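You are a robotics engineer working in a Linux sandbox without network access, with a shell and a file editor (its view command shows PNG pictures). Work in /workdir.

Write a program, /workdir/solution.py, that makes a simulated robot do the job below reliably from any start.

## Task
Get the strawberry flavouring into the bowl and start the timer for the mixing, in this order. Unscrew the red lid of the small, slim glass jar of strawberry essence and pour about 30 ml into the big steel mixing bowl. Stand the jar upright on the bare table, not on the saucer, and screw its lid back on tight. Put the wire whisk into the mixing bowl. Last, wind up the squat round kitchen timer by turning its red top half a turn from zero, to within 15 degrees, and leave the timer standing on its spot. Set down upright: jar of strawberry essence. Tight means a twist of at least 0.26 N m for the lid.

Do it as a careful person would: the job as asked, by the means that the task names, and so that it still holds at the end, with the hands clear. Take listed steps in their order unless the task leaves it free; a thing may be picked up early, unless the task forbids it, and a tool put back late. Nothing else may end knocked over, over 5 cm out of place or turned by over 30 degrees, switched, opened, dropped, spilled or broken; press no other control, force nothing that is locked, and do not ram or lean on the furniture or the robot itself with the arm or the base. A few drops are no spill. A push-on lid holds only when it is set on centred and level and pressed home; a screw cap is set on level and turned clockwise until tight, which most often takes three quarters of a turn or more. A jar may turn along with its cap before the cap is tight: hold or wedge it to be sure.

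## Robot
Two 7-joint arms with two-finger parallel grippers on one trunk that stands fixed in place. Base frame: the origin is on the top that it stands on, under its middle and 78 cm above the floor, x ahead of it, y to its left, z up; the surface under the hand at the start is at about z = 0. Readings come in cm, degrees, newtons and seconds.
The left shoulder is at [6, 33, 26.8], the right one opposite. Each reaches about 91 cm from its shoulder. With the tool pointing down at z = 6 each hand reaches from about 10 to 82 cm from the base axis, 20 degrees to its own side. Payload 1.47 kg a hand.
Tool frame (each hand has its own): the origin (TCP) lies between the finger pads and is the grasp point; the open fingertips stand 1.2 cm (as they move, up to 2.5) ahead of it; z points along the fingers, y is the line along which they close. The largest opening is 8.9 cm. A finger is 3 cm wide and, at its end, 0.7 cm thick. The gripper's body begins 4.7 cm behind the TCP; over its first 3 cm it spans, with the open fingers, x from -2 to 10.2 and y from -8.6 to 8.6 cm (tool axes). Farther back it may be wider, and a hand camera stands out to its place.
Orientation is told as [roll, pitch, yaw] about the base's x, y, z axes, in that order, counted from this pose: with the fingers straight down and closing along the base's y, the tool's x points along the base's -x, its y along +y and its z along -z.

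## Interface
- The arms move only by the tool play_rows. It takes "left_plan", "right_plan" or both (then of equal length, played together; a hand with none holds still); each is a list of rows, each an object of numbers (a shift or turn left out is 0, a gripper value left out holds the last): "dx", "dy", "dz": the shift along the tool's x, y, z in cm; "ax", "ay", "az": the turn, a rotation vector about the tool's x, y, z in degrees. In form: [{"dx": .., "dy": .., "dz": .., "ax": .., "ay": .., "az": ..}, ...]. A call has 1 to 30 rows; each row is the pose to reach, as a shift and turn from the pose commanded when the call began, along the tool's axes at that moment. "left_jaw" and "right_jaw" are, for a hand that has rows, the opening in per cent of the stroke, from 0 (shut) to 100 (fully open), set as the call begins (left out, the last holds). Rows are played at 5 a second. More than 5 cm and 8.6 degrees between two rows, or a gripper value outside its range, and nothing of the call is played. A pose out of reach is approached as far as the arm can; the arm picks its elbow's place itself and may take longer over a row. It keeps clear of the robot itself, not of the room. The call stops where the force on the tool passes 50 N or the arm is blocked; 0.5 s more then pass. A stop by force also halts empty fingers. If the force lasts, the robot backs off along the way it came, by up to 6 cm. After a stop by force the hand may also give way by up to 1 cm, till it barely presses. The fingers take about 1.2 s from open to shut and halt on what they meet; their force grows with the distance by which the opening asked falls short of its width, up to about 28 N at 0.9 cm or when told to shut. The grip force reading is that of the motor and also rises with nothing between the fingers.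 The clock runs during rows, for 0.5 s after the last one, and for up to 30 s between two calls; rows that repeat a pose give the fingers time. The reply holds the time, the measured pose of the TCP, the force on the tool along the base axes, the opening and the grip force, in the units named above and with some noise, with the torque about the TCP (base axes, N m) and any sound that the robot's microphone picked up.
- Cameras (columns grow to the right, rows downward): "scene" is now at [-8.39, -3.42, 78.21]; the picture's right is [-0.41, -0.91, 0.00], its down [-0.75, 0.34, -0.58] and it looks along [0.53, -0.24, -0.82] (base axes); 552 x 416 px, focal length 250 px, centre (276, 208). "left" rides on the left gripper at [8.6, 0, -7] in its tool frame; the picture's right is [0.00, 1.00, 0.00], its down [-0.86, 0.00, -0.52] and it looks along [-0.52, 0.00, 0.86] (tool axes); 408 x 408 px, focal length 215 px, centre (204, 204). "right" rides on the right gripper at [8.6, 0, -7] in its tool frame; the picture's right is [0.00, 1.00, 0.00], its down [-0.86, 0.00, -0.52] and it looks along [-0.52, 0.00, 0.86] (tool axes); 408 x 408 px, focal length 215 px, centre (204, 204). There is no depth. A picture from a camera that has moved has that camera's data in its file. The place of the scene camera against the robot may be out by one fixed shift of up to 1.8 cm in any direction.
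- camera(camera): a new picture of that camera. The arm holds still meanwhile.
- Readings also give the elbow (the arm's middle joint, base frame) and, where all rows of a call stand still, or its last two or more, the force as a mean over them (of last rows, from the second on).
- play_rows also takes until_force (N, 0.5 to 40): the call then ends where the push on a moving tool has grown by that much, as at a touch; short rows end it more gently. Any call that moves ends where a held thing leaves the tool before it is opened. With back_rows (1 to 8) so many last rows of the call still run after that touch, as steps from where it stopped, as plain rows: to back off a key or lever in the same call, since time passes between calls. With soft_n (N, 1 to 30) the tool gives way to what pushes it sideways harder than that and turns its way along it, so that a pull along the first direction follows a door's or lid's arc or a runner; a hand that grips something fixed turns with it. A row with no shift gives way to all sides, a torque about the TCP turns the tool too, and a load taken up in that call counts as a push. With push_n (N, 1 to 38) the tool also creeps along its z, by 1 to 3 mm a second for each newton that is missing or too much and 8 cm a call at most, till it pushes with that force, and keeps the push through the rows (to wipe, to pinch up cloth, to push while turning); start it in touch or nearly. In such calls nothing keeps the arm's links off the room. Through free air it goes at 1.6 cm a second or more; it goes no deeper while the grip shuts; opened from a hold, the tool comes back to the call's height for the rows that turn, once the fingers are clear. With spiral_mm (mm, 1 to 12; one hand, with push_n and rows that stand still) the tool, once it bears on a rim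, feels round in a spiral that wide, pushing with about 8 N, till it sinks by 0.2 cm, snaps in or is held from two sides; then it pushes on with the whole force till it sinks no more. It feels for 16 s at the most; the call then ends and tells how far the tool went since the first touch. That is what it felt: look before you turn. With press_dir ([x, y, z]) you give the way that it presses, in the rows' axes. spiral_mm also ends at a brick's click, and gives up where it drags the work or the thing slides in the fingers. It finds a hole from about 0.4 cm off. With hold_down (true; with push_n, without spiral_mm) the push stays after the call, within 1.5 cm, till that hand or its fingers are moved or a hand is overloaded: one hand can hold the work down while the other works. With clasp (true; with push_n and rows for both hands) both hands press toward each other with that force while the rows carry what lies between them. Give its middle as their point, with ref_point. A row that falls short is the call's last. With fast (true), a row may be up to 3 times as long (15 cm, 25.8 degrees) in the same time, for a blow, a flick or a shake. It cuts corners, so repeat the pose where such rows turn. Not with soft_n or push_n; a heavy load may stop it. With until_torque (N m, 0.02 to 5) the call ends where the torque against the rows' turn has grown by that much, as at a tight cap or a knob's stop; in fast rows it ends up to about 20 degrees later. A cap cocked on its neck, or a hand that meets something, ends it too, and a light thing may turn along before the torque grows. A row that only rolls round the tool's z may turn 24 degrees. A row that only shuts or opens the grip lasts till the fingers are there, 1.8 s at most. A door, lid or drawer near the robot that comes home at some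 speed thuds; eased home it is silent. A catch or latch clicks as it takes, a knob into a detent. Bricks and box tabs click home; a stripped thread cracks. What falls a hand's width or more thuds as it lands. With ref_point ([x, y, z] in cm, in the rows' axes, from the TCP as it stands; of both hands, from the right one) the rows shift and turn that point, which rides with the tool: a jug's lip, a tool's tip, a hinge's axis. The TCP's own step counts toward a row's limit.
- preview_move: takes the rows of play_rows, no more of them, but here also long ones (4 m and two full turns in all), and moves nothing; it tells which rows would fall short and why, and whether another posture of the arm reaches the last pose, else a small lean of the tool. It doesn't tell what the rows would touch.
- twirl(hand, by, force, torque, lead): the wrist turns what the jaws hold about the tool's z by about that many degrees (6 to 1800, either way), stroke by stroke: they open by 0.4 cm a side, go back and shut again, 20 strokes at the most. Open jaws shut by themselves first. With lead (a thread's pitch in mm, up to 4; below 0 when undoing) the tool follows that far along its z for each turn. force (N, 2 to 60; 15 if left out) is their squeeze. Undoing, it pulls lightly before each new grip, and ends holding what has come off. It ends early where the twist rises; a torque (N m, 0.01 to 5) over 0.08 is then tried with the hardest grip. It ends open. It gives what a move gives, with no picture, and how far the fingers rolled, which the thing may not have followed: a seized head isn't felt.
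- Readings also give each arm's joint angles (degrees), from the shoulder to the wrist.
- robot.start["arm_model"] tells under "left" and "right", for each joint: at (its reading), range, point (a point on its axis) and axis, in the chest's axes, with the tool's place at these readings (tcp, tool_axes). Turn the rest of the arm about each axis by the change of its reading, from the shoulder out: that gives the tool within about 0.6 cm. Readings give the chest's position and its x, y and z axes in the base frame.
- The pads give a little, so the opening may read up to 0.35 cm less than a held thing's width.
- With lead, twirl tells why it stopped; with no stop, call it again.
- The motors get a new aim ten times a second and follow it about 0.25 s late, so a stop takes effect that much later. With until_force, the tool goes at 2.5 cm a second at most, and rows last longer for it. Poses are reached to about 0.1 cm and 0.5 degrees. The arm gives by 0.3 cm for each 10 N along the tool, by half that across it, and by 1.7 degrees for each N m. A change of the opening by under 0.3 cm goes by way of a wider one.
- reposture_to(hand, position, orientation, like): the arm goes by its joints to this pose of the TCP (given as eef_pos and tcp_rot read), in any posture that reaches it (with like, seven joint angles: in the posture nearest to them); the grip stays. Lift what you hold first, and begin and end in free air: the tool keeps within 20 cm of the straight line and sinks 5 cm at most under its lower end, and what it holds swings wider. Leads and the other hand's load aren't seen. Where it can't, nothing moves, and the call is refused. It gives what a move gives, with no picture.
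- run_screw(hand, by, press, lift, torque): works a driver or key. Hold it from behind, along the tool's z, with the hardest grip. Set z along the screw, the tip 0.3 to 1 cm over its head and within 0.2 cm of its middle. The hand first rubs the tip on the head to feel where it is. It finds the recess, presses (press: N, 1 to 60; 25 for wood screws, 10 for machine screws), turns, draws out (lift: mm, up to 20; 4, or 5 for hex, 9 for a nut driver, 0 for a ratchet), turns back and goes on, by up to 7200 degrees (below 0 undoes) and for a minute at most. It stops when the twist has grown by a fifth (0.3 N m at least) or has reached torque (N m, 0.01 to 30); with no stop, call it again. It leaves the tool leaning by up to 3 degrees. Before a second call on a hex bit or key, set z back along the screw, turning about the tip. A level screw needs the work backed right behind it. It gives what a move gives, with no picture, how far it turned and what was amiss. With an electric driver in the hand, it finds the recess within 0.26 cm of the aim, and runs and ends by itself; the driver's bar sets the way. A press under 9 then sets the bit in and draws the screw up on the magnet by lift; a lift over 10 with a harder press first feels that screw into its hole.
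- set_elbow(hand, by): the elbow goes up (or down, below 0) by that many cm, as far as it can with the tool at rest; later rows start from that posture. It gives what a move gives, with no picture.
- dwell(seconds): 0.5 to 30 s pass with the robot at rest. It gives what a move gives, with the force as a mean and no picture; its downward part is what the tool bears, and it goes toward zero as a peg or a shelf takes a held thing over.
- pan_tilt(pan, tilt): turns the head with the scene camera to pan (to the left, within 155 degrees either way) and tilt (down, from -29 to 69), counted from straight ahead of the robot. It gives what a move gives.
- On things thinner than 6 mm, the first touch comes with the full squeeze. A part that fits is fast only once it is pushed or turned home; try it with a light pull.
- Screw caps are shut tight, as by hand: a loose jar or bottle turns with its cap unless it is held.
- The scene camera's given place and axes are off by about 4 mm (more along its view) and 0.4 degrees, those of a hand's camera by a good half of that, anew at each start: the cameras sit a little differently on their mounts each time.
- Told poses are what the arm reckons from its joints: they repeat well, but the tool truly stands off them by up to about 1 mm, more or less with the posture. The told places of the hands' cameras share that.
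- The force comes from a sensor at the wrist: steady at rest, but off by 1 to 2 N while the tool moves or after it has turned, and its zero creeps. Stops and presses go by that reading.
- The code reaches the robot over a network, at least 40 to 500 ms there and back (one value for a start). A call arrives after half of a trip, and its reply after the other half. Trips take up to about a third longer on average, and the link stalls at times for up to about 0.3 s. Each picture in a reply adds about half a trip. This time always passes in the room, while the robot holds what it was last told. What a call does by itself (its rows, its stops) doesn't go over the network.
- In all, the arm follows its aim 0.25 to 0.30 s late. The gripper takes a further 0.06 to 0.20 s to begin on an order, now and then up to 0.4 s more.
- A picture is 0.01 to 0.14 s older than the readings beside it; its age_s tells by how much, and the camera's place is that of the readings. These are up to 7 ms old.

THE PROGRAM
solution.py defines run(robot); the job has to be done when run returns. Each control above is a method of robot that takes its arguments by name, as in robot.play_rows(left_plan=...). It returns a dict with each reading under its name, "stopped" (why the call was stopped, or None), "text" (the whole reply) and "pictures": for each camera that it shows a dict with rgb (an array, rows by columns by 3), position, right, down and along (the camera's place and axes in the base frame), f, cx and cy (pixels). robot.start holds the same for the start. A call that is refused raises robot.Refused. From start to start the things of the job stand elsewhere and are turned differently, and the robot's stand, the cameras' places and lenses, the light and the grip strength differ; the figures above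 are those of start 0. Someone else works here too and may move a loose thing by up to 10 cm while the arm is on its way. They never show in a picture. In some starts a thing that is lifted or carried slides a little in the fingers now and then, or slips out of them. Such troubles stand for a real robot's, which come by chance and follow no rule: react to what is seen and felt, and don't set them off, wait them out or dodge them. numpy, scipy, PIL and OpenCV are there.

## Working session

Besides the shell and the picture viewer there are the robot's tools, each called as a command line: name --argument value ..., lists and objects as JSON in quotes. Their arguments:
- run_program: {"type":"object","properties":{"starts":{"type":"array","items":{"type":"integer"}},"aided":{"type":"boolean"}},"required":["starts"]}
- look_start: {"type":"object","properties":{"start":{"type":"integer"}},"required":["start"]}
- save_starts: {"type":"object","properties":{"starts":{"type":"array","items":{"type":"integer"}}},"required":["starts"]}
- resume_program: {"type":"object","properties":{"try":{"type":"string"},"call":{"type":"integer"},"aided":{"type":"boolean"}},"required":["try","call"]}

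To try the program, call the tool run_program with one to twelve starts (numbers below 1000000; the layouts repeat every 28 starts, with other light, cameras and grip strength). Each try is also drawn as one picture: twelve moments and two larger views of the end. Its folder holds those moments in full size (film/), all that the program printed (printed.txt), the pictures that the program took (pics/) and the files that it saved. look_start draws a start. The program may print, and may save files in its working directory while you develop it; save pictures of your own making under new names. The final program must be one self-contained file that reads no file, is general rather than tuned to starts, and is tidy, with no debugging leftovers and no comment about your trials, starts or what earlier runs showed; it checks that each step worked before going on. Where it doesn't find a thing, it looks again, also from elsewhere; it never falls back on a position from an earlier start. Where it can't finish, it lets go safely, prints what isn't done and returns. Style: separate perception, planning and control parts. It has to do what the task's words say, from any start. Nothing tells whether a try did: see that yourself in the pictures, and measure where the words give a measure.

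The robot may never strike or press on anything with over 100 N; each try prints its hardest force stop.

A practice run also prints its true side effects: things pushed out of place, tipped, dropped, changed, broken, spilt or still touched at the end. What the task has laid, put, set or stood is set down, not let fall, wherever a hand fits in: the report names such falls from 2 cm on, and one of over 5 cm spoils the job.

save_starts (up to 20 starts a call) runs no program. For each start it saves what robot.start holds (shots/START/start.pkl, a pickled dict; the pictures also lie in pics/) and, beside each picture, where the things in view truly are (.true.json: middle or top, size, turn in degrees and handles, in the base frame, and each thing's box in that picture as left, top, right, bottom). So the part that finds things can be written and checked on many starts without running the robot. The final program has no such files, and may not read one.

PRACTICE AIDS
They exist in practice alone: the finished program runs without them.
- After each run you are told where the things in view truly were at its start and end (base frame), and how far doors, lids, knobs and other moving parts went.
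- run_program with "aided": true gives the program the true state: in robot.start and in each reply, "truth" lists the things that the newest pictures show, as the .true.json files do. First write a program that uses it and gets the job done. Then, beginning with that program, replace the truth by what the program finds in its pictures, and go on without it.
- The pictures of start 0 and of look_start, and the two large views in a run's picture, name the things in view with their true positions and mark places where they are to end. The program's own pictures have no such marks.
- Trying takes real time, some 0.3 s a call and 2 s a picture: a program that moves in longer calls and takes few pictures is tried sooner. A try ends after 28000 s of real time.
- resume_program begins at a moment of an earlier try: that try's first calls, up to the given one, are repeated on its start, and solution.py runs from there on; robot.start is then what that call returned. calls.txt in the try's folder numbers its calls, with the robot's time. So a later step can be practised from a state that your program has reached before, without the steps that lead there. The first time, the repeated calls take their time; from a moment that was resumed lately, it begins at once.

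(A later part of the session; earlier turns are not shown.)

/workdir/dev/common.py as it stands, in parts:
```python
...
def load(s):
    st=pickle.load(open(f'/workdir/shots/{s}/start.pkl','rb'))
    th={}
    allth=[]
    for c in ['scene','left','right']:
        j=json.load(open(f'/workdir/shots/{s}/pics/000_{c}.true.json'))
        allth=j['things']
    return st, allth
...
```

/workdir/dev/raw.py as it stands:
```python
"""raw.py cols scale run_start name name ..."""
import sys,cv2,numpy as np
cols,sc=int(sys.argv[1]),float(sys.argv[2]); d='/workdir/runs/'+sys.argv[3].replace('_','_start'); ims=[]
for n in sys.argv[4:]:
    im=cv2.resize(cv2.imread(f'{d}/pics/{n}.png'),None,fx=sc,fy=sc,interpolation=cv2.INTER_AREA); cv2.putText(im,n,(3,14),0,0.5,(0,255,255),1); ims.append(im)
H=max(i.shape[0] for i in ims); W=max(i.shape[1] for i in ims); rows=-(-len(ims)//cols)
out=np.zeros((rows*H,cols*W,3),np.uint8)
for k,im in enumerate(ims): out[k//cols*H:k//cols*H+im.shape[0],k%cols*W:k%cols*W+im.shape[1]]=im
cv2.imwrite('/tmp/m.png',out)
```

```bash
cd /workdir && python dev/raw.py 4 0.75 039_214 219_left 220_right 221_scene 226_left && cp /tmp/m.png /tmp/m214.png;  python dev/raw.py 4 0.75 039_218 222_left 223_right 224_scene 229_left && cp /tmp/m.png /tmp/m218.png; python - <<'E'
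import json,glob
for s,ns in (('214',['198_right','200_right','219_left','220_right','221_scene','226_left','227_right','232_right','234_right','244_right']),('218',['206_right','208_right','222_left','223_right','224_scene','235_right','237_right'])):
    for n in ns:
        try:
            j=json.load(open(f'/workdir/runs/039_start{s}/pics/{n}.json')); print(s,n,{k:j[k] for k in j if k in('position','time','t','age_s')})
        except Exception as e: print(s,n,e)
E
sed -n 170,196p runs/039_start214/calls.txt
```

```text
214 198_right {'position': [54.55, 11.1, 31.04], 'age_s': 0.031}
214 200_right {'position': [54.54, 11.39, 21.08], 'age_s': 0.036}
214 219_left {'position': [13.43, 20.02, 45.09], 'age_s': 0.053}
214 220_right {'position': [13.51, -20.04, 44.95], 'age_s': 0.027}
214 221_scene {'position': [-9.33, -3.98, 77.62], 'age_s': 0.048}
214 226_left {'position': [59.37, 12.73, 46.09], 'age_s': 0.05}
214 227_right {'position': [61.41, -16.72, 46.11], 'age_s': 0.043}
214 232_right {'position': [49.12, 13.22, 30.93], 'age_s': 0.036}
214 234_right {'position': [49.16, 13.86, 20.94], 'age_s': 0.031}
214 244_right {'position': [50.46, -19.79, 33.74], 'age_s': 0.033}
218 206_right {'position': [55.31, 10.56, 30.94], 'age_s': 0.029}
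218 208_right {'position': [54.23, 10.31, 20.9], 'age_s': 0.031}
218 222_left {'position': [13.4, 20.06, 45.02], 'age_s': 0.033}
218 223_right {'position': [13.49, -19.94, 45.05], 'age_s': 0.026}
218 224_scene {'position': [-9.07, -3.19, 77.48], 'age_s': 0.05}
218 235_right {'position': [55.83, 9.93, 29.97], 'age_s': 0.046}
218 237_right {'position': [55.02, 10.08, 20.06], 'age_s': 0.031}
170 374.0 s play_rows
171 375.7 s play_rows
172 377.8 s play_rows
173 379.6 s play_rows
174 381.1 s play_rows
175 382.7 s play_rows
176 384.3 s play_rows
177 386.2 s play_rows
178 387.8 s play_rows
179 390.1 s reposture_to
180 394.4 s reposture_to
181 395.6 s play_rows
182 400.0 s reposture_to
183 401.1 s play_rows
184 401.4 s camera
185 401.7 s camera
186 402.1 s camera
187 406.2 s reposture_to
188 407.4 s play_rows
189 411.3 s reposture_to
190 412.5 s play_rows
191 412.7 s camera
192 413.1 s camera
193 422.0 s reposture_to
194 424.1 s reposture_to
195 430.3 s play_rows
196 430.5 s camera
```

```bash
cd /workdir && sed -n 158,187p runs/039_start214/calls.txt; echo ----; sed -n 166,203p runs/039_start218/calls.txt; grep -n "def insist" -A32 solution.py; grep -n "def search" -A28 solution.py; grep -n "def grip" -A22 solution.py; ls runs/039_start214/film runs/039_start218/film
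```

```text
158 347.3 s play_rows
159 347.5 s camera
160 349.5 s play_rows
161 353.7 s reposture_to
162 356.7 s reposture_to
163 363.7 s play_rows
164 363.9 s camera
165 366.5 s play_rows
166 366.7 s camera
167 369.6 s play_rows
168 371.4 s play_rows
169 372.7 s play_rows
170 374.0 s play_rows
171 375.7 s play_rows
172 377.8 s play_rows
173 379.6 s play_rows
174 381.1 s play_rows
175 382.7 s play_rows
176 384.3 s play_rows
177 386.2 s play_rows
178 387.8 s play_rows
179 390.1 s reposture_to
180 394.4 s reposture_to
181 395.6 s play_rows
182 400.0 s reposture_to
183 401.1 s play_rows
184 401.4 s camera
185 401.7 s camera
186 402.1 s camera
187 406.2 s reposture_to
----
166 358.7 s camera
167 360.7 s play_rows
168 365.0 s reposture_to
169 368.0 s reposture_to
170 375.0 s play_rows
171 375.2 s camera
172 377.9 s play_rows
173 378.1 s camera
174 380.9 s play_rows
175 383.5 s play_rows
176 385.0 s play_rows
177 387.2 s play_rows
178 388.8 s play_rows
179 390.8 s play_rows
180 392.4 s play_rows
181 395.4 s reposture_to
182 399.8 s reposture_to
183 400.9 s play_rows
184 406.1 s reposture_to
185 407.2 s play_rows
186 407.6 s camera
187 408.0 s camera
188 408.4 s camera
189 412.6 s reposture_to
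190 413.7 s play_rows
191 417.5 s reposture_to
192 418.7 s play_rows
193 418.9 s camera
194 419.3 s camera
195 428.1 s reposture_to
196 429.8 s reposture_to
197 436.1 s play_rows
198 436.3 s camera
199 438.9 s play_rows
200 439.2 s camera
201 441.8 s play_rows
202 444.4 s play_rows
203 446.0 s play_rows
1303:    def insist(self, name, step):
1304-        """Repeats a step that gives nothing, or loses its thing, until it has worked."""
1305-        for _ in range(ATTEMPTS):
1306-            try:
1307-                result = step()
1308-                if result:
1309-                    return result
1310-            except Lost as loss:
1311-                if not self.search(name):
1312-                    raise Trouble(f"the {name} is not to be seen") from loss
1313-        raise Trouble(f"{ATTEMPTS} attempts with the {name} did not work out")
1314-
1315-    def give_up(self):
1316-        """Sets down what the hands hold and takes them away."""
1317-        steps = [self.turner.let_go, self.turner.park, self.holder.let_go]
1318-        if self.holder.load and self.neck is not None and self.holder.aim.p[2] > BOWL_HEIGHT:
1319-            steps.insert(2, partial(lower_jar, self.holder, self.hold))
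1320-        for step in steps:
1321-            with contextlib.suppress(Trouble):
1322-                step()
1323-
1324-    # ------------------------------------------------ looking
1325-
1326-    def look_from(self, station):
1327-        """Views from the head and from the free hands, as far as these can get to the station."""
1328-        free = [arm for arm in self.arms.values() if not arm.load]
1329-        for arm in free:
1330-            place, R = station[arm.hand]
1331-            with contextlib.suppress(Trouble):
1332-                arm.fly(Pose(np.array(place, float), R))
1333-        return [self.rig.look(camera) for camera in [arm.hand for arm in free] + ["scene"] * (station is STATIONS[0])]
1334-
1335-    def survey(self):
1350:    def search(self, name):
1351-        """Looks all over the table for a thing that is not where it was, and tells whether it was seen."""
1352-        for arm in self.arms.values():
1353-            if not arm.load:
1354-                arm.park()
1355-        views = self.look_from(STATIONS[0])
1356-        for station in STATIONS[1:]:
1357-            views += self.look_from(station)
1358-            if name == "jar" and self.table.spot_toppled(views, FAR) or self.table.spot(name, views, FAR):
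1359-                return True
1360-        return False
1361-
1362-    def sight(self, arm, name):
1363-        """The middle of a red top as the hand's camera sees it, or None."""
1364-        view = arm.look()
1365-        top = fit_red_top(view, getattr(self.table, name), RINGS[name])
1366-        if top is None:
1367-            rough = self.table.find(name, [view], getattr(self.table, name))
1368-            if rough is not None:
1369-                top = fit_red_top(view, at(rough, getattr(self.table, name)[2]), RINGS[name])
1370-        return top
1371-
1372-    def close_in(self, arm, name, roll, yaw, height, opening):
1373-        """Lowers the open hand round a red top, and tells whether that was where the roll was planned for."""
1374-        planned, sightings = getattr(self.table, name), {}
1375-        above, span = at(planned, HOVER_HEIGHT), min(roll.first - roll.last, 90)
1376-        arm.fly(Pose(above, downward(roll.first)), roll.posture, opening)
1377-        for share in (0, 1, 0.5):
1378-            if len(sightings) < 2:
1166:    def grip(self, width):
1167-        """Shuts the fingers and tells whether a thing of this width is between them."""
1168-        self.set_fingers(0.0)
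1169-        self.load = width if self.holds(width) else 0.0
1170-        return self.holds(width)
1171-
1172-    def holds(self, width):
1173-        return width - 0.45 < self.opening < width + 0.3
1174-
1175-    def hover(self):
1176-        """Goes straight up, clear of the things."""
1177-        if self.aim.p[2] < HOVER_HEIGHT - 0.5:
1178-            self.move(Pose(at(self.aim.p, HOVER_HEIGHT), self.aim.R))
1179-
1180-    def rise(self):
1181-        """Goes up to the travelling height, drawing in where the reach asks for it."""
1182-        self.hover()
1183-        if self.aim.p[2] < TRAVEL_HEIGHT - 2:
1184-            self.move(doorway(self.linkage, self.aim), step=4.0)
1185-
1186-    def fly(self, pose, posture=None, opening=FULL_OPENING):
1187-        """Takes the hand over everything on the table to a pose above it. With no opening, the grip stays."""
1188-        entry = doorway(self.linkage, pose)
runs/039_start214/film:
00_0s.png
01_17s.png
02_55s.png
03_82s.png
04_110s.png
05_140s.png
06_184s.png
07_219s.png
08_277s.png
09_345s.png
10_447s.png
11_525s.png

runs/039_start218/film:
00_0s.png
01_18s.png
02_55s.png
03_80s.png
04_109s.png
05_137s.png
06_177s.png
07_208s.png
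08_263s.png
09_334s.png
10_436s.png
11_528s.png
```

View /tmp/m214.png

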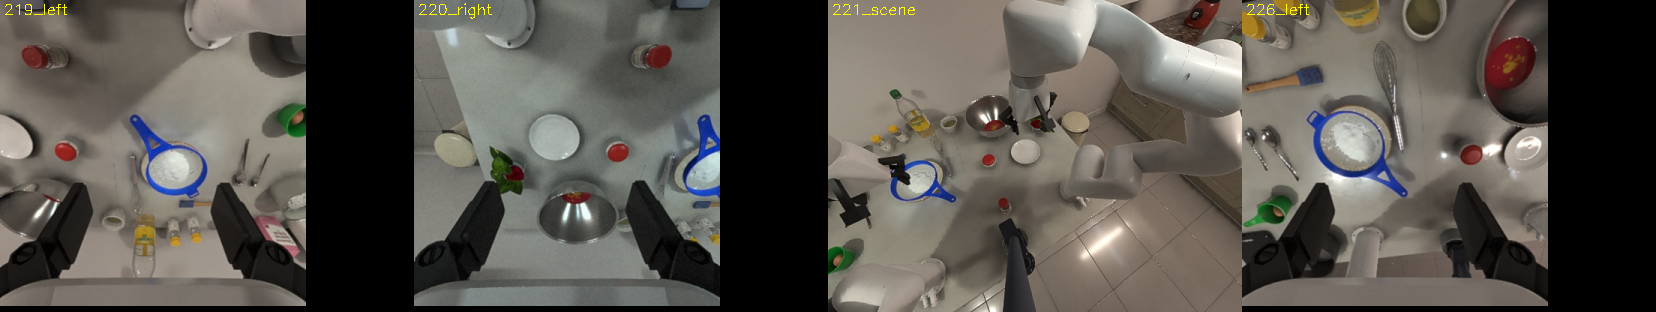

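```bash
cd /workdir && cmp solution.py dev/final_039.py && cat > solution.py <<'E'
def run(robot):
    print(robot.start.get("stopped"))
    print(robot.start.get("text"))
E
```

```text
(no output)
```

resume_program --try "039_start218" --call 177

```text
start 218: the program ran to its end; ended at 387 s after 0 calls; force stops 0; side effects: none; picture: runs/040_start218/film.png
truly, at the start (base frame, cm): jar of strawberry essence middle [35.0, -24.6, 5.6], turned -90.0 degrees; steel mixing bowl middle [59.0, -16.6, 6.3], turned -90.0 degrees; work table top [37.0, 25.0, 0.0], turned -90.0 degrees; whisk middle [60.0, 10.6, 2.7], turned 0.0 degrees; dial middle [18.7, -13.0, 4.8], turned to 0.0 degrees (shut 0.0, open 355.0); lid middle [35.0, -24.6, 10.1], turned -90.0 degrees; rose middle [44.8, -36.2, 4.0], turned -90.0 degrees; leafy cutting middle [44.9, -39.3, 4.3], turned -90.0 degrees; saucer middle [35.0, -24.6, 1.0], turned -90.0 degrees; small glass middle [45.0, -37.0, 2.3], turned -90.0 degrees; kitchen timer middle [18.7, -13.0, 1.7], turned -163.0 degrees; lid middle [75.5, 16.4, 26.8], turned -90.0 degrees
truly, at the end (base frame, cm): jar of strawberry essence middle [30.2, -4.1, 5.0], turned -85.0 degrees; steel mixing bowl middle [59.0, -16.6, 6.3], turned -90.0 degrees; work table top [37.0, 25.0, 0.0], turned -90.0 degrees; whisk middle [58.7, 10.5, 2.7], turned 1.0 degrees; dial middle [18.7, -13.0, 4.8], turned to 0.0 degrees (shut 0.0, open 355.0); sieve middle [41.6, 24.0, 2.7], turned -146.0 degrees; glass plate middle [46.2, 25.8, 1.1], turned -90.0 degrees; lid middle [30.2, -4.1, 9.5], turned -156.0 degrees; dish of oil middle [72.0, 3.4, 2.3], turned -90.0 degrees; sunflower oil bottle middle [75.5, 16.4,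 13.7], turned -90.0 degrees; pastry brush middle [65.0, 40.4, 0.6], turned -90.0 degrees; kitchen timer middle [18.7, -13.0, 1.7], turned -163.0 degrees; salt jar middle [76.5, 28.4, 5.0], turned -100.0 degrees; lid middle [76.5, 28.4, 9.5], turned -100.0 degrees; saucer middle [35.0, -24.6, 1.0], turned -90.0 degrees; lid middle [75.5, 16.4, 26.8], turned -90.0 degrees
truly, parts that move: dial turns from 0 (shut) to 355 (open) degrees: 0 at the start, 0 to 0 on the way, 0 at the end
stopped in row 6 (right hand): the held thing left the tool; the commanded pose is now the measured one
time: 387.2
left_eef_pos: [39.75, 36.73, 37.17]
left_tcp_rot: [-0.4, -0.4, 179.1]
left_wrist_force: [-2.0, -1.9, -2.6]
left_moment: [0.34, -0.23, 0.16]
left_gripper_width: 7.2
left_grasp_force: 0.0
left_joint angles: [76.6, -53.0, -46.3, 114.6, -36.7, 105.1, 32.9]
left_elbow: [4.8, 54.51, 47.28]
right_eef_pos: [45.7, 10.03, 6.01]
right_tcp_rot: [0.1, 25.3, -178.7]
right_wrist_force: [0.0, 0.0, -0.1]
right_moment: [0.0, -0.01, 0.01]
right_gripper_width: 0.0
right_grasp_force: 22.5
right_joint angles: [55.9, 27.8, -5.7, 114.4, -39.4, 26.6, 83.9]
right_elbow: [16.7, -18.11, 50.31]
right joints allow a turn about the tool's z of: [150.0, -270.0]
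chest position: [0.0, 0.0, 26.81]
chest axes: [[1.0, 0.0, 0.0], [0.0, 1.0, 0.0], [0.0, 0.0, 1.0]]
head pan, tilt: [-24.7, 60.0]
stopped in row 6 (right hand): the held thing left the tool; the commanded pose is now the measured one
```

```bash
cd /workdir && cat solution.py && md5sum dev/final_039.py
```

```text
def run(robot):
    print(robot.start.get("stopped"))
    print(robot.start.get("text"))
b689756c33e443c8bca204cc919b8974  dev/final_039.py
```

resume_program --try "039_start214" --call 168

```text
start 214: the program ran to its end; ended at 371 s after 0 calls; force stops 0; side effects: whisk is still touched; picture: runs/041_start214/film.png
truly, at the start (base frame, cm): jar of strawberry essence middle [35.0, -23.7, 5.6], turned -90.0 degrees; steel mixing bowl middle [58.9, -16.6, 6.3], turned -85.0 degrees; work table top [37.0, 25.0, 0.0], turned -90.0 degrees; whisk middle [60.0, 11.5, 2.7], turned 0.0 degrees; dial middle [37.9, -5.2, 4.8], turned to 0.0 degrees (shut 0.0, open 355.0); lid middle [35.0, -23.7, 10.1], turned -90.0 degrees; lid middle [75.5, 17.3, 26.8], turned -90.0 degrees; rose middle [44.8, -36.2, 4.0], turned -90.0 degrees; saucer middle [35.0, -23.7, 1.0], turned -90.0 degrees; leafy cutting middle [44.9, -39.3, 4.3], turned -90.0 degrees; kitchen timer middle [37.9, -5.2, 1.7], turned -54.0 degrees
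truly, at the end (base frame, cm): jar of strawberry essence middle [14.0, -2.5, 5.0], turned -86.0 degrees; steel mixing bowl middle [58.9, -16.6, 6.3], turned -85.0 degrees; work table top [37.0, 25.0, 0.0], turned -90.0 degrees; whisk middle [54.4, 13.9, 2.7], turned 0.0 degrees; dial middle [37.9, -5.2, 4.8], turned to 0.0 degrees (shut 0.0, open 355.0); glass plate middle [46.2, 26.6, 1.1], turned -90.0 degrees; sieve middle [41.6, 24.8, 2.7], turned -146.0 degrees; kitchen timer middle [37.9, -5.2, 1.7], turned -54.0 degrees; dish of oil middle [72.0, 4.3, 2.3], turned -90.0 degrees; sunflower oil bottle middle [75.5, 17.3, 13.7], turned -90.0 degrees; salt jar middle [76.5, 29.3, 5.0], turned -100.0 degrees; pastry brush middle [65.0, 41.3, 0.6], turned -90.0 degrees; lid middle [76.5, 29.3, 9.5], turned -100.0 degrees; lid middle [75.5, 17.3, 26.8], turned -90.0 degrees; baking powder jar middle [74.0, 37.3, 5.0], turned -85.0 degrees; lid middle [74.0, 37.3, 9.5], turned -85.0 degrees
truly, parts that move: dial turns from 0 (shut) to 355 (open) degrees: 0 at the start, 0 to 0 on the way, 0 at the end
stopped in row 5 (right hand): the force on the tool changed by as much as was asked; the commanded pose now lies on the row's line, as far along as the tool got
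time: 371.4
left_eef_pos: [39.77, 36.73, 37.18]
left_tcp_rot: [-0.5, -0.4, 179.2]
left_wrist_force: [-0.4, -4.0, 2.8]
left_moment: [0.67, -0.04, 0.0]
left_gripper_width: 7.16
left_grasp_force: 0.1
left_joint angles: [76.6, -53.0, -46.3, 114.6, -36.8, 105.1, 33.0]
left_elbow: [4.8, 54.49, 47.3]
right_eef_pos: [49.82, 11.7, 5.39]
right_tcp_rot: [-0.4, 25.0, -179.9]
right_wrist_force: [0.3, 0.3, 0.8]
right_moment: [-0.04, -0.02, -0.04]
right_gripper_width: 3.35
right_grasp_force: 0.0
right_joint angles: [52.3, 34.4, -3.9, 105.0, -36.0, 28.3, 79.4]
right_elbow: [19.09, -16.71, 48.01]
right joints allow a turn about the tool's z of: [150.0, -270.0]
chest position: [0.01, -0.0, 26.79]
chest axes: [[1.0, 0.0, 0.0], [0.0, 1.0, 0.0], [0.0, 0.0, 1.0]]
head pan, tilt: [-30.8, 59.0]
stopped in row 5 (right hand): the force on the tool changed by as much as was asked; the commanded pose now lies on the row's line, as far along as the tool got
```

```bash
cd /workdir && cp dev/final_039.py solution.py && md5sum solution.py && cmp solution.py runs/039_start214/solution.py && python -m py_compile solution.py && wc -l solution.py
```

```text
b689756c33e443c8bca204cc919b8974  solution.py
1830 solution.py
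```

run_program --starts '[225,226]'

```text
start 225: the program ran to its end; ended at 489 s after 218 calls; force stops 0; side effects: none; picture: runs/042_start225/film.png
truly, at the start (base frame, cm): jar of strawberry essence middle [30.5, -18.0, 5.6], turned -90.0 degrees; steel mixing bowl middle [54.5, -10.0, 6.3], turned -90.0 degrees; work table top [37.0, 25.0, 0.0], turned -90.0 degrees; whisk middle [55.5, 17.2, 2.7], turned 0.0 degrees; dial middle [13.2, -15.4, 4.8], turned to 0.0 degrees (shut 0.0, open 355.0); lid middle [30.5, -18.0, 10.1], turned -90.0 degrees; lid middle [71.0, 23.0, 26.8], turned -90.0 degrees; rose middle [44.8, -36.2, 4.0], turned -90.0 degrees; saucer middle [30.5, -18.0, 1.0], turned -90.0 degrees; leafy cutting middle [44.9, -39.3, 4.3], turned -90.0 degrees; small glass middle [45.0, -37.0, 2.3], turned -90.0 degrees; kitchen timer middle [13.2, -15.4, 1.7], turned -49.0 degrees
truly, at the end (base frame, cm): jar of strawberry essence middle [23.0, -4.0, 5.0], turned -90.0 degrees; steel mixing bowl middle [54.6, -10.0, 6.3], turned -90.0 degrees; work table top [37.0, 25.0, 0.0], turned -90.0 degrees; whisk middle [49.5, -9.9, 10.0], turned -1.0 degrees; dial middle [13.3, -15.3, 4.8], turned to 180.0 degrees (shut 0.0, open 355.0); lid middle [23.0, -4.0, 9.5], turned -148.0 degrees; rose middle [44.8, -36.2, 4.0], turned -90.0 degrees; kitchen timer middle [13.3, -15.3, 1.7], turned -50.0 degrees; leafy cutting middle [44.9, -39.3, 4.3], turned -90.0 degrees; saucer middle [30.5, -18.0, 1.0], turned -90.0 degrees
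truly, parts that move: dial turns from 0 (shut) to 355 (open) degrees: 0 at the start, 0 to 180.7 on the way, 180 at the end

start 226: the program ran to its end; ended at 468 s after 213 calls; force stops 0; side effects: none; picture: runs/042_start226/film.png
truly, at the start (base frame, cm): jar of strawberry essence middle [32.7, -23.0, 5.6], turned -90.0 degrees; steel mixing bowl middle [56.7, -15.0, 6.3], turned -90.0 degrees; work table top [32.0, 20.0, 0.0], turned -90.0 degrees; whisk middle [57.6, 12.2, 2.7], turned 0.0 degrees; dial middle [29.1, -8.0, 4.8], turned to 0.0 degrees (shut 0.0, open 355.0); lid middle [32.7, -23.0, 10.1], turned -90.0 degrees; kitchen timer middle [29.1, -8.0, 1.7], turned 120.0 degrees; lid middle [73.2, 18.0, 26.8], turned -90.0 degrees; sieve middle [39.3, 25.6, 2.7], turned -146.0 degrees; glass plate middle [43.9, 27.4, 1.1], turned -90.0 degrees; rose middle [39.8, -41.2, 4.0], turned -90.0 degrees; saucer middle [32.7, -23.0, 1.0], turned -90.0 degrees; leafy cutting middle [39.9, -44.3, 4.3], turned -90.0 degrees; sunflower oil bottle middle [73.2, 18.0, 13.7], turned -90.0 degrees; dish of oil middle [69.7, 5.0, 2.3], turned -90.0 degrees
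truly, at the end (base frame, cm): jar of strawberry essence middle [14.1, 2.1, 5.0], turned -91.0 degrees; steel mixing bowl middle [56.7, -15.0, 6.3], turned -90.0 degrees; work table top [32.0, 20.0, 0.0], turned -90.0 degrees; whisk middle [51.6, -16.7, 9.8], turned 20.0 degrees; dial middle [29.1, -8.0, 4.8], turned to 180.7 degrees (shut 0.0, open 355.0); lid middle [14.1, 2.1, 9.5], turned -138.0 degrees; kitchen timer middle [29.1, -8.0, 1.7], turned 120.0 degrees; sieve middle [39.3, 25.6, 2.7], turned -146.0 degrees; saucer middle [32.7, -23.0, 1.0], turned -90.0 degrees; glass plate middle [43.9, 27.4, 1.1], turned -90.0 degrees; lid middle [73.2, 18.0, 26.8], turned -90.0 degrees; spoon middle [42.7, 51.5, 0.9], turned 6.0 degrees; lid middle [71.7, 38.0, 9.5], turned -85.0 degrees; egg middle [25.2, 58.6, 3.1], turned -87.0 degrees; teaspoon middle [45.7, 58.5, 0.7], turned -6.0 degrees; pastry brush middle [62.7, 42.0, 0.6], turned -90.0 degrees
truly, parts that move: dial turns from 0 (shut) to 355 (open) degrees: 0 at the start, 0 to 181.5 on the way, 180.7 at the end
```

```bash
cd /workdir && md5sum solution.py && for s in 225 226; do echo "== $s"; cat runs/042_start$s/printed.txt; ls runs/042_start$s/pics | grep png | tr '\n' ' '; echo; done
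```

```text
b689756c33e443c8bca204cc919b8974  solution.py
== 225
000_left.png 000_right.png 000_scene.png 006_left.png 007_right.png 008_scene.png 015_left.png 016_right.png 023_right.png 025_right.png 028_right.png 030_right.png 031_scene.png 046_left.png 049_left.png 058_right.png 060_right.png 063_right.png 102_left.png 103_left.png 108_right.png 109_scene.png 113_left.png 114_right.png 115_scene.png 120_right.png 121_right.png 122_scene.png 130_left.png 135_right.png 137_right.png 140_right.png 149_left.png 155_right.png 157_right.png 159_right.png 200_left.png 206_right.png 208_right.png 215_right.png 217_scene.png 223_right.png 230_left.png 232_left.png 234_left.png 257_left.png 
== 226
000_left.png 000_right.png 000_scene.png 006_left.png 007_right.png 008_scene.png 015_left.png 016_right.png 023_right.png 025_right.png 028_right.png 030_right.png 031_scene.png 047_left.png 050_left.png 058_right.png 060_right.png 063_right.png 098_left.png 100_left.png 104_right.png 105_scene.png 109_left.png 110_right.png 111_scene.png 116_right.png 117_right.png 118_scene.png 127_left.png 132_right.png 134_right.png 137_right.png 148_left.png 154_right.png 156_right.png 158_right.png 194_left.png 200_right.png 202_right.png 209_right.png 210_scene.png 216_right.png 222_right.png 224_right.png 226_right.png 248_right.png 
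```

View /workdir/runs/042_start225/film.png

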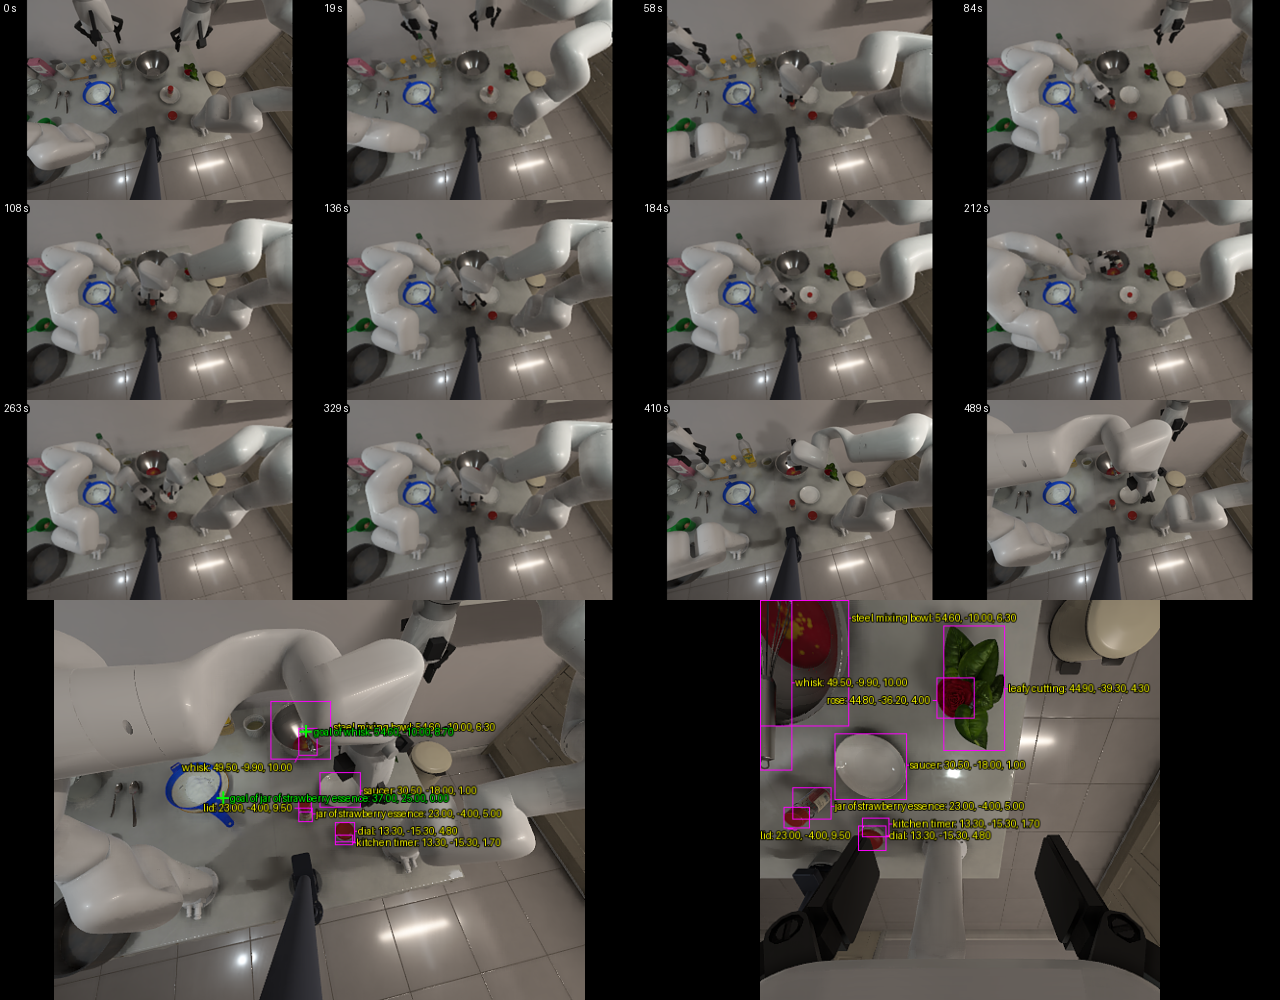

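View /workdir/runs/042_start226/film.png

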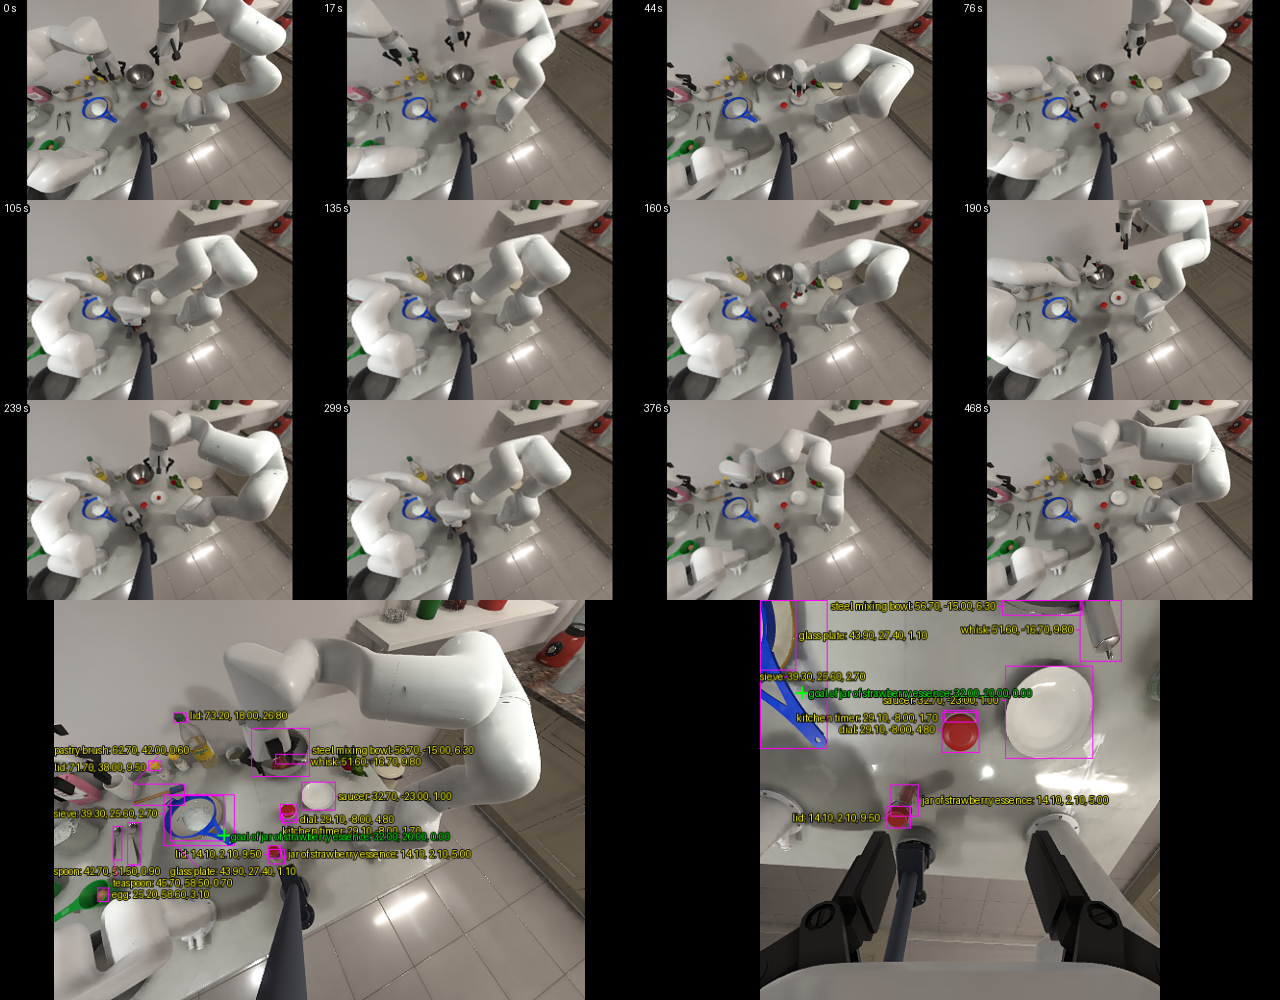

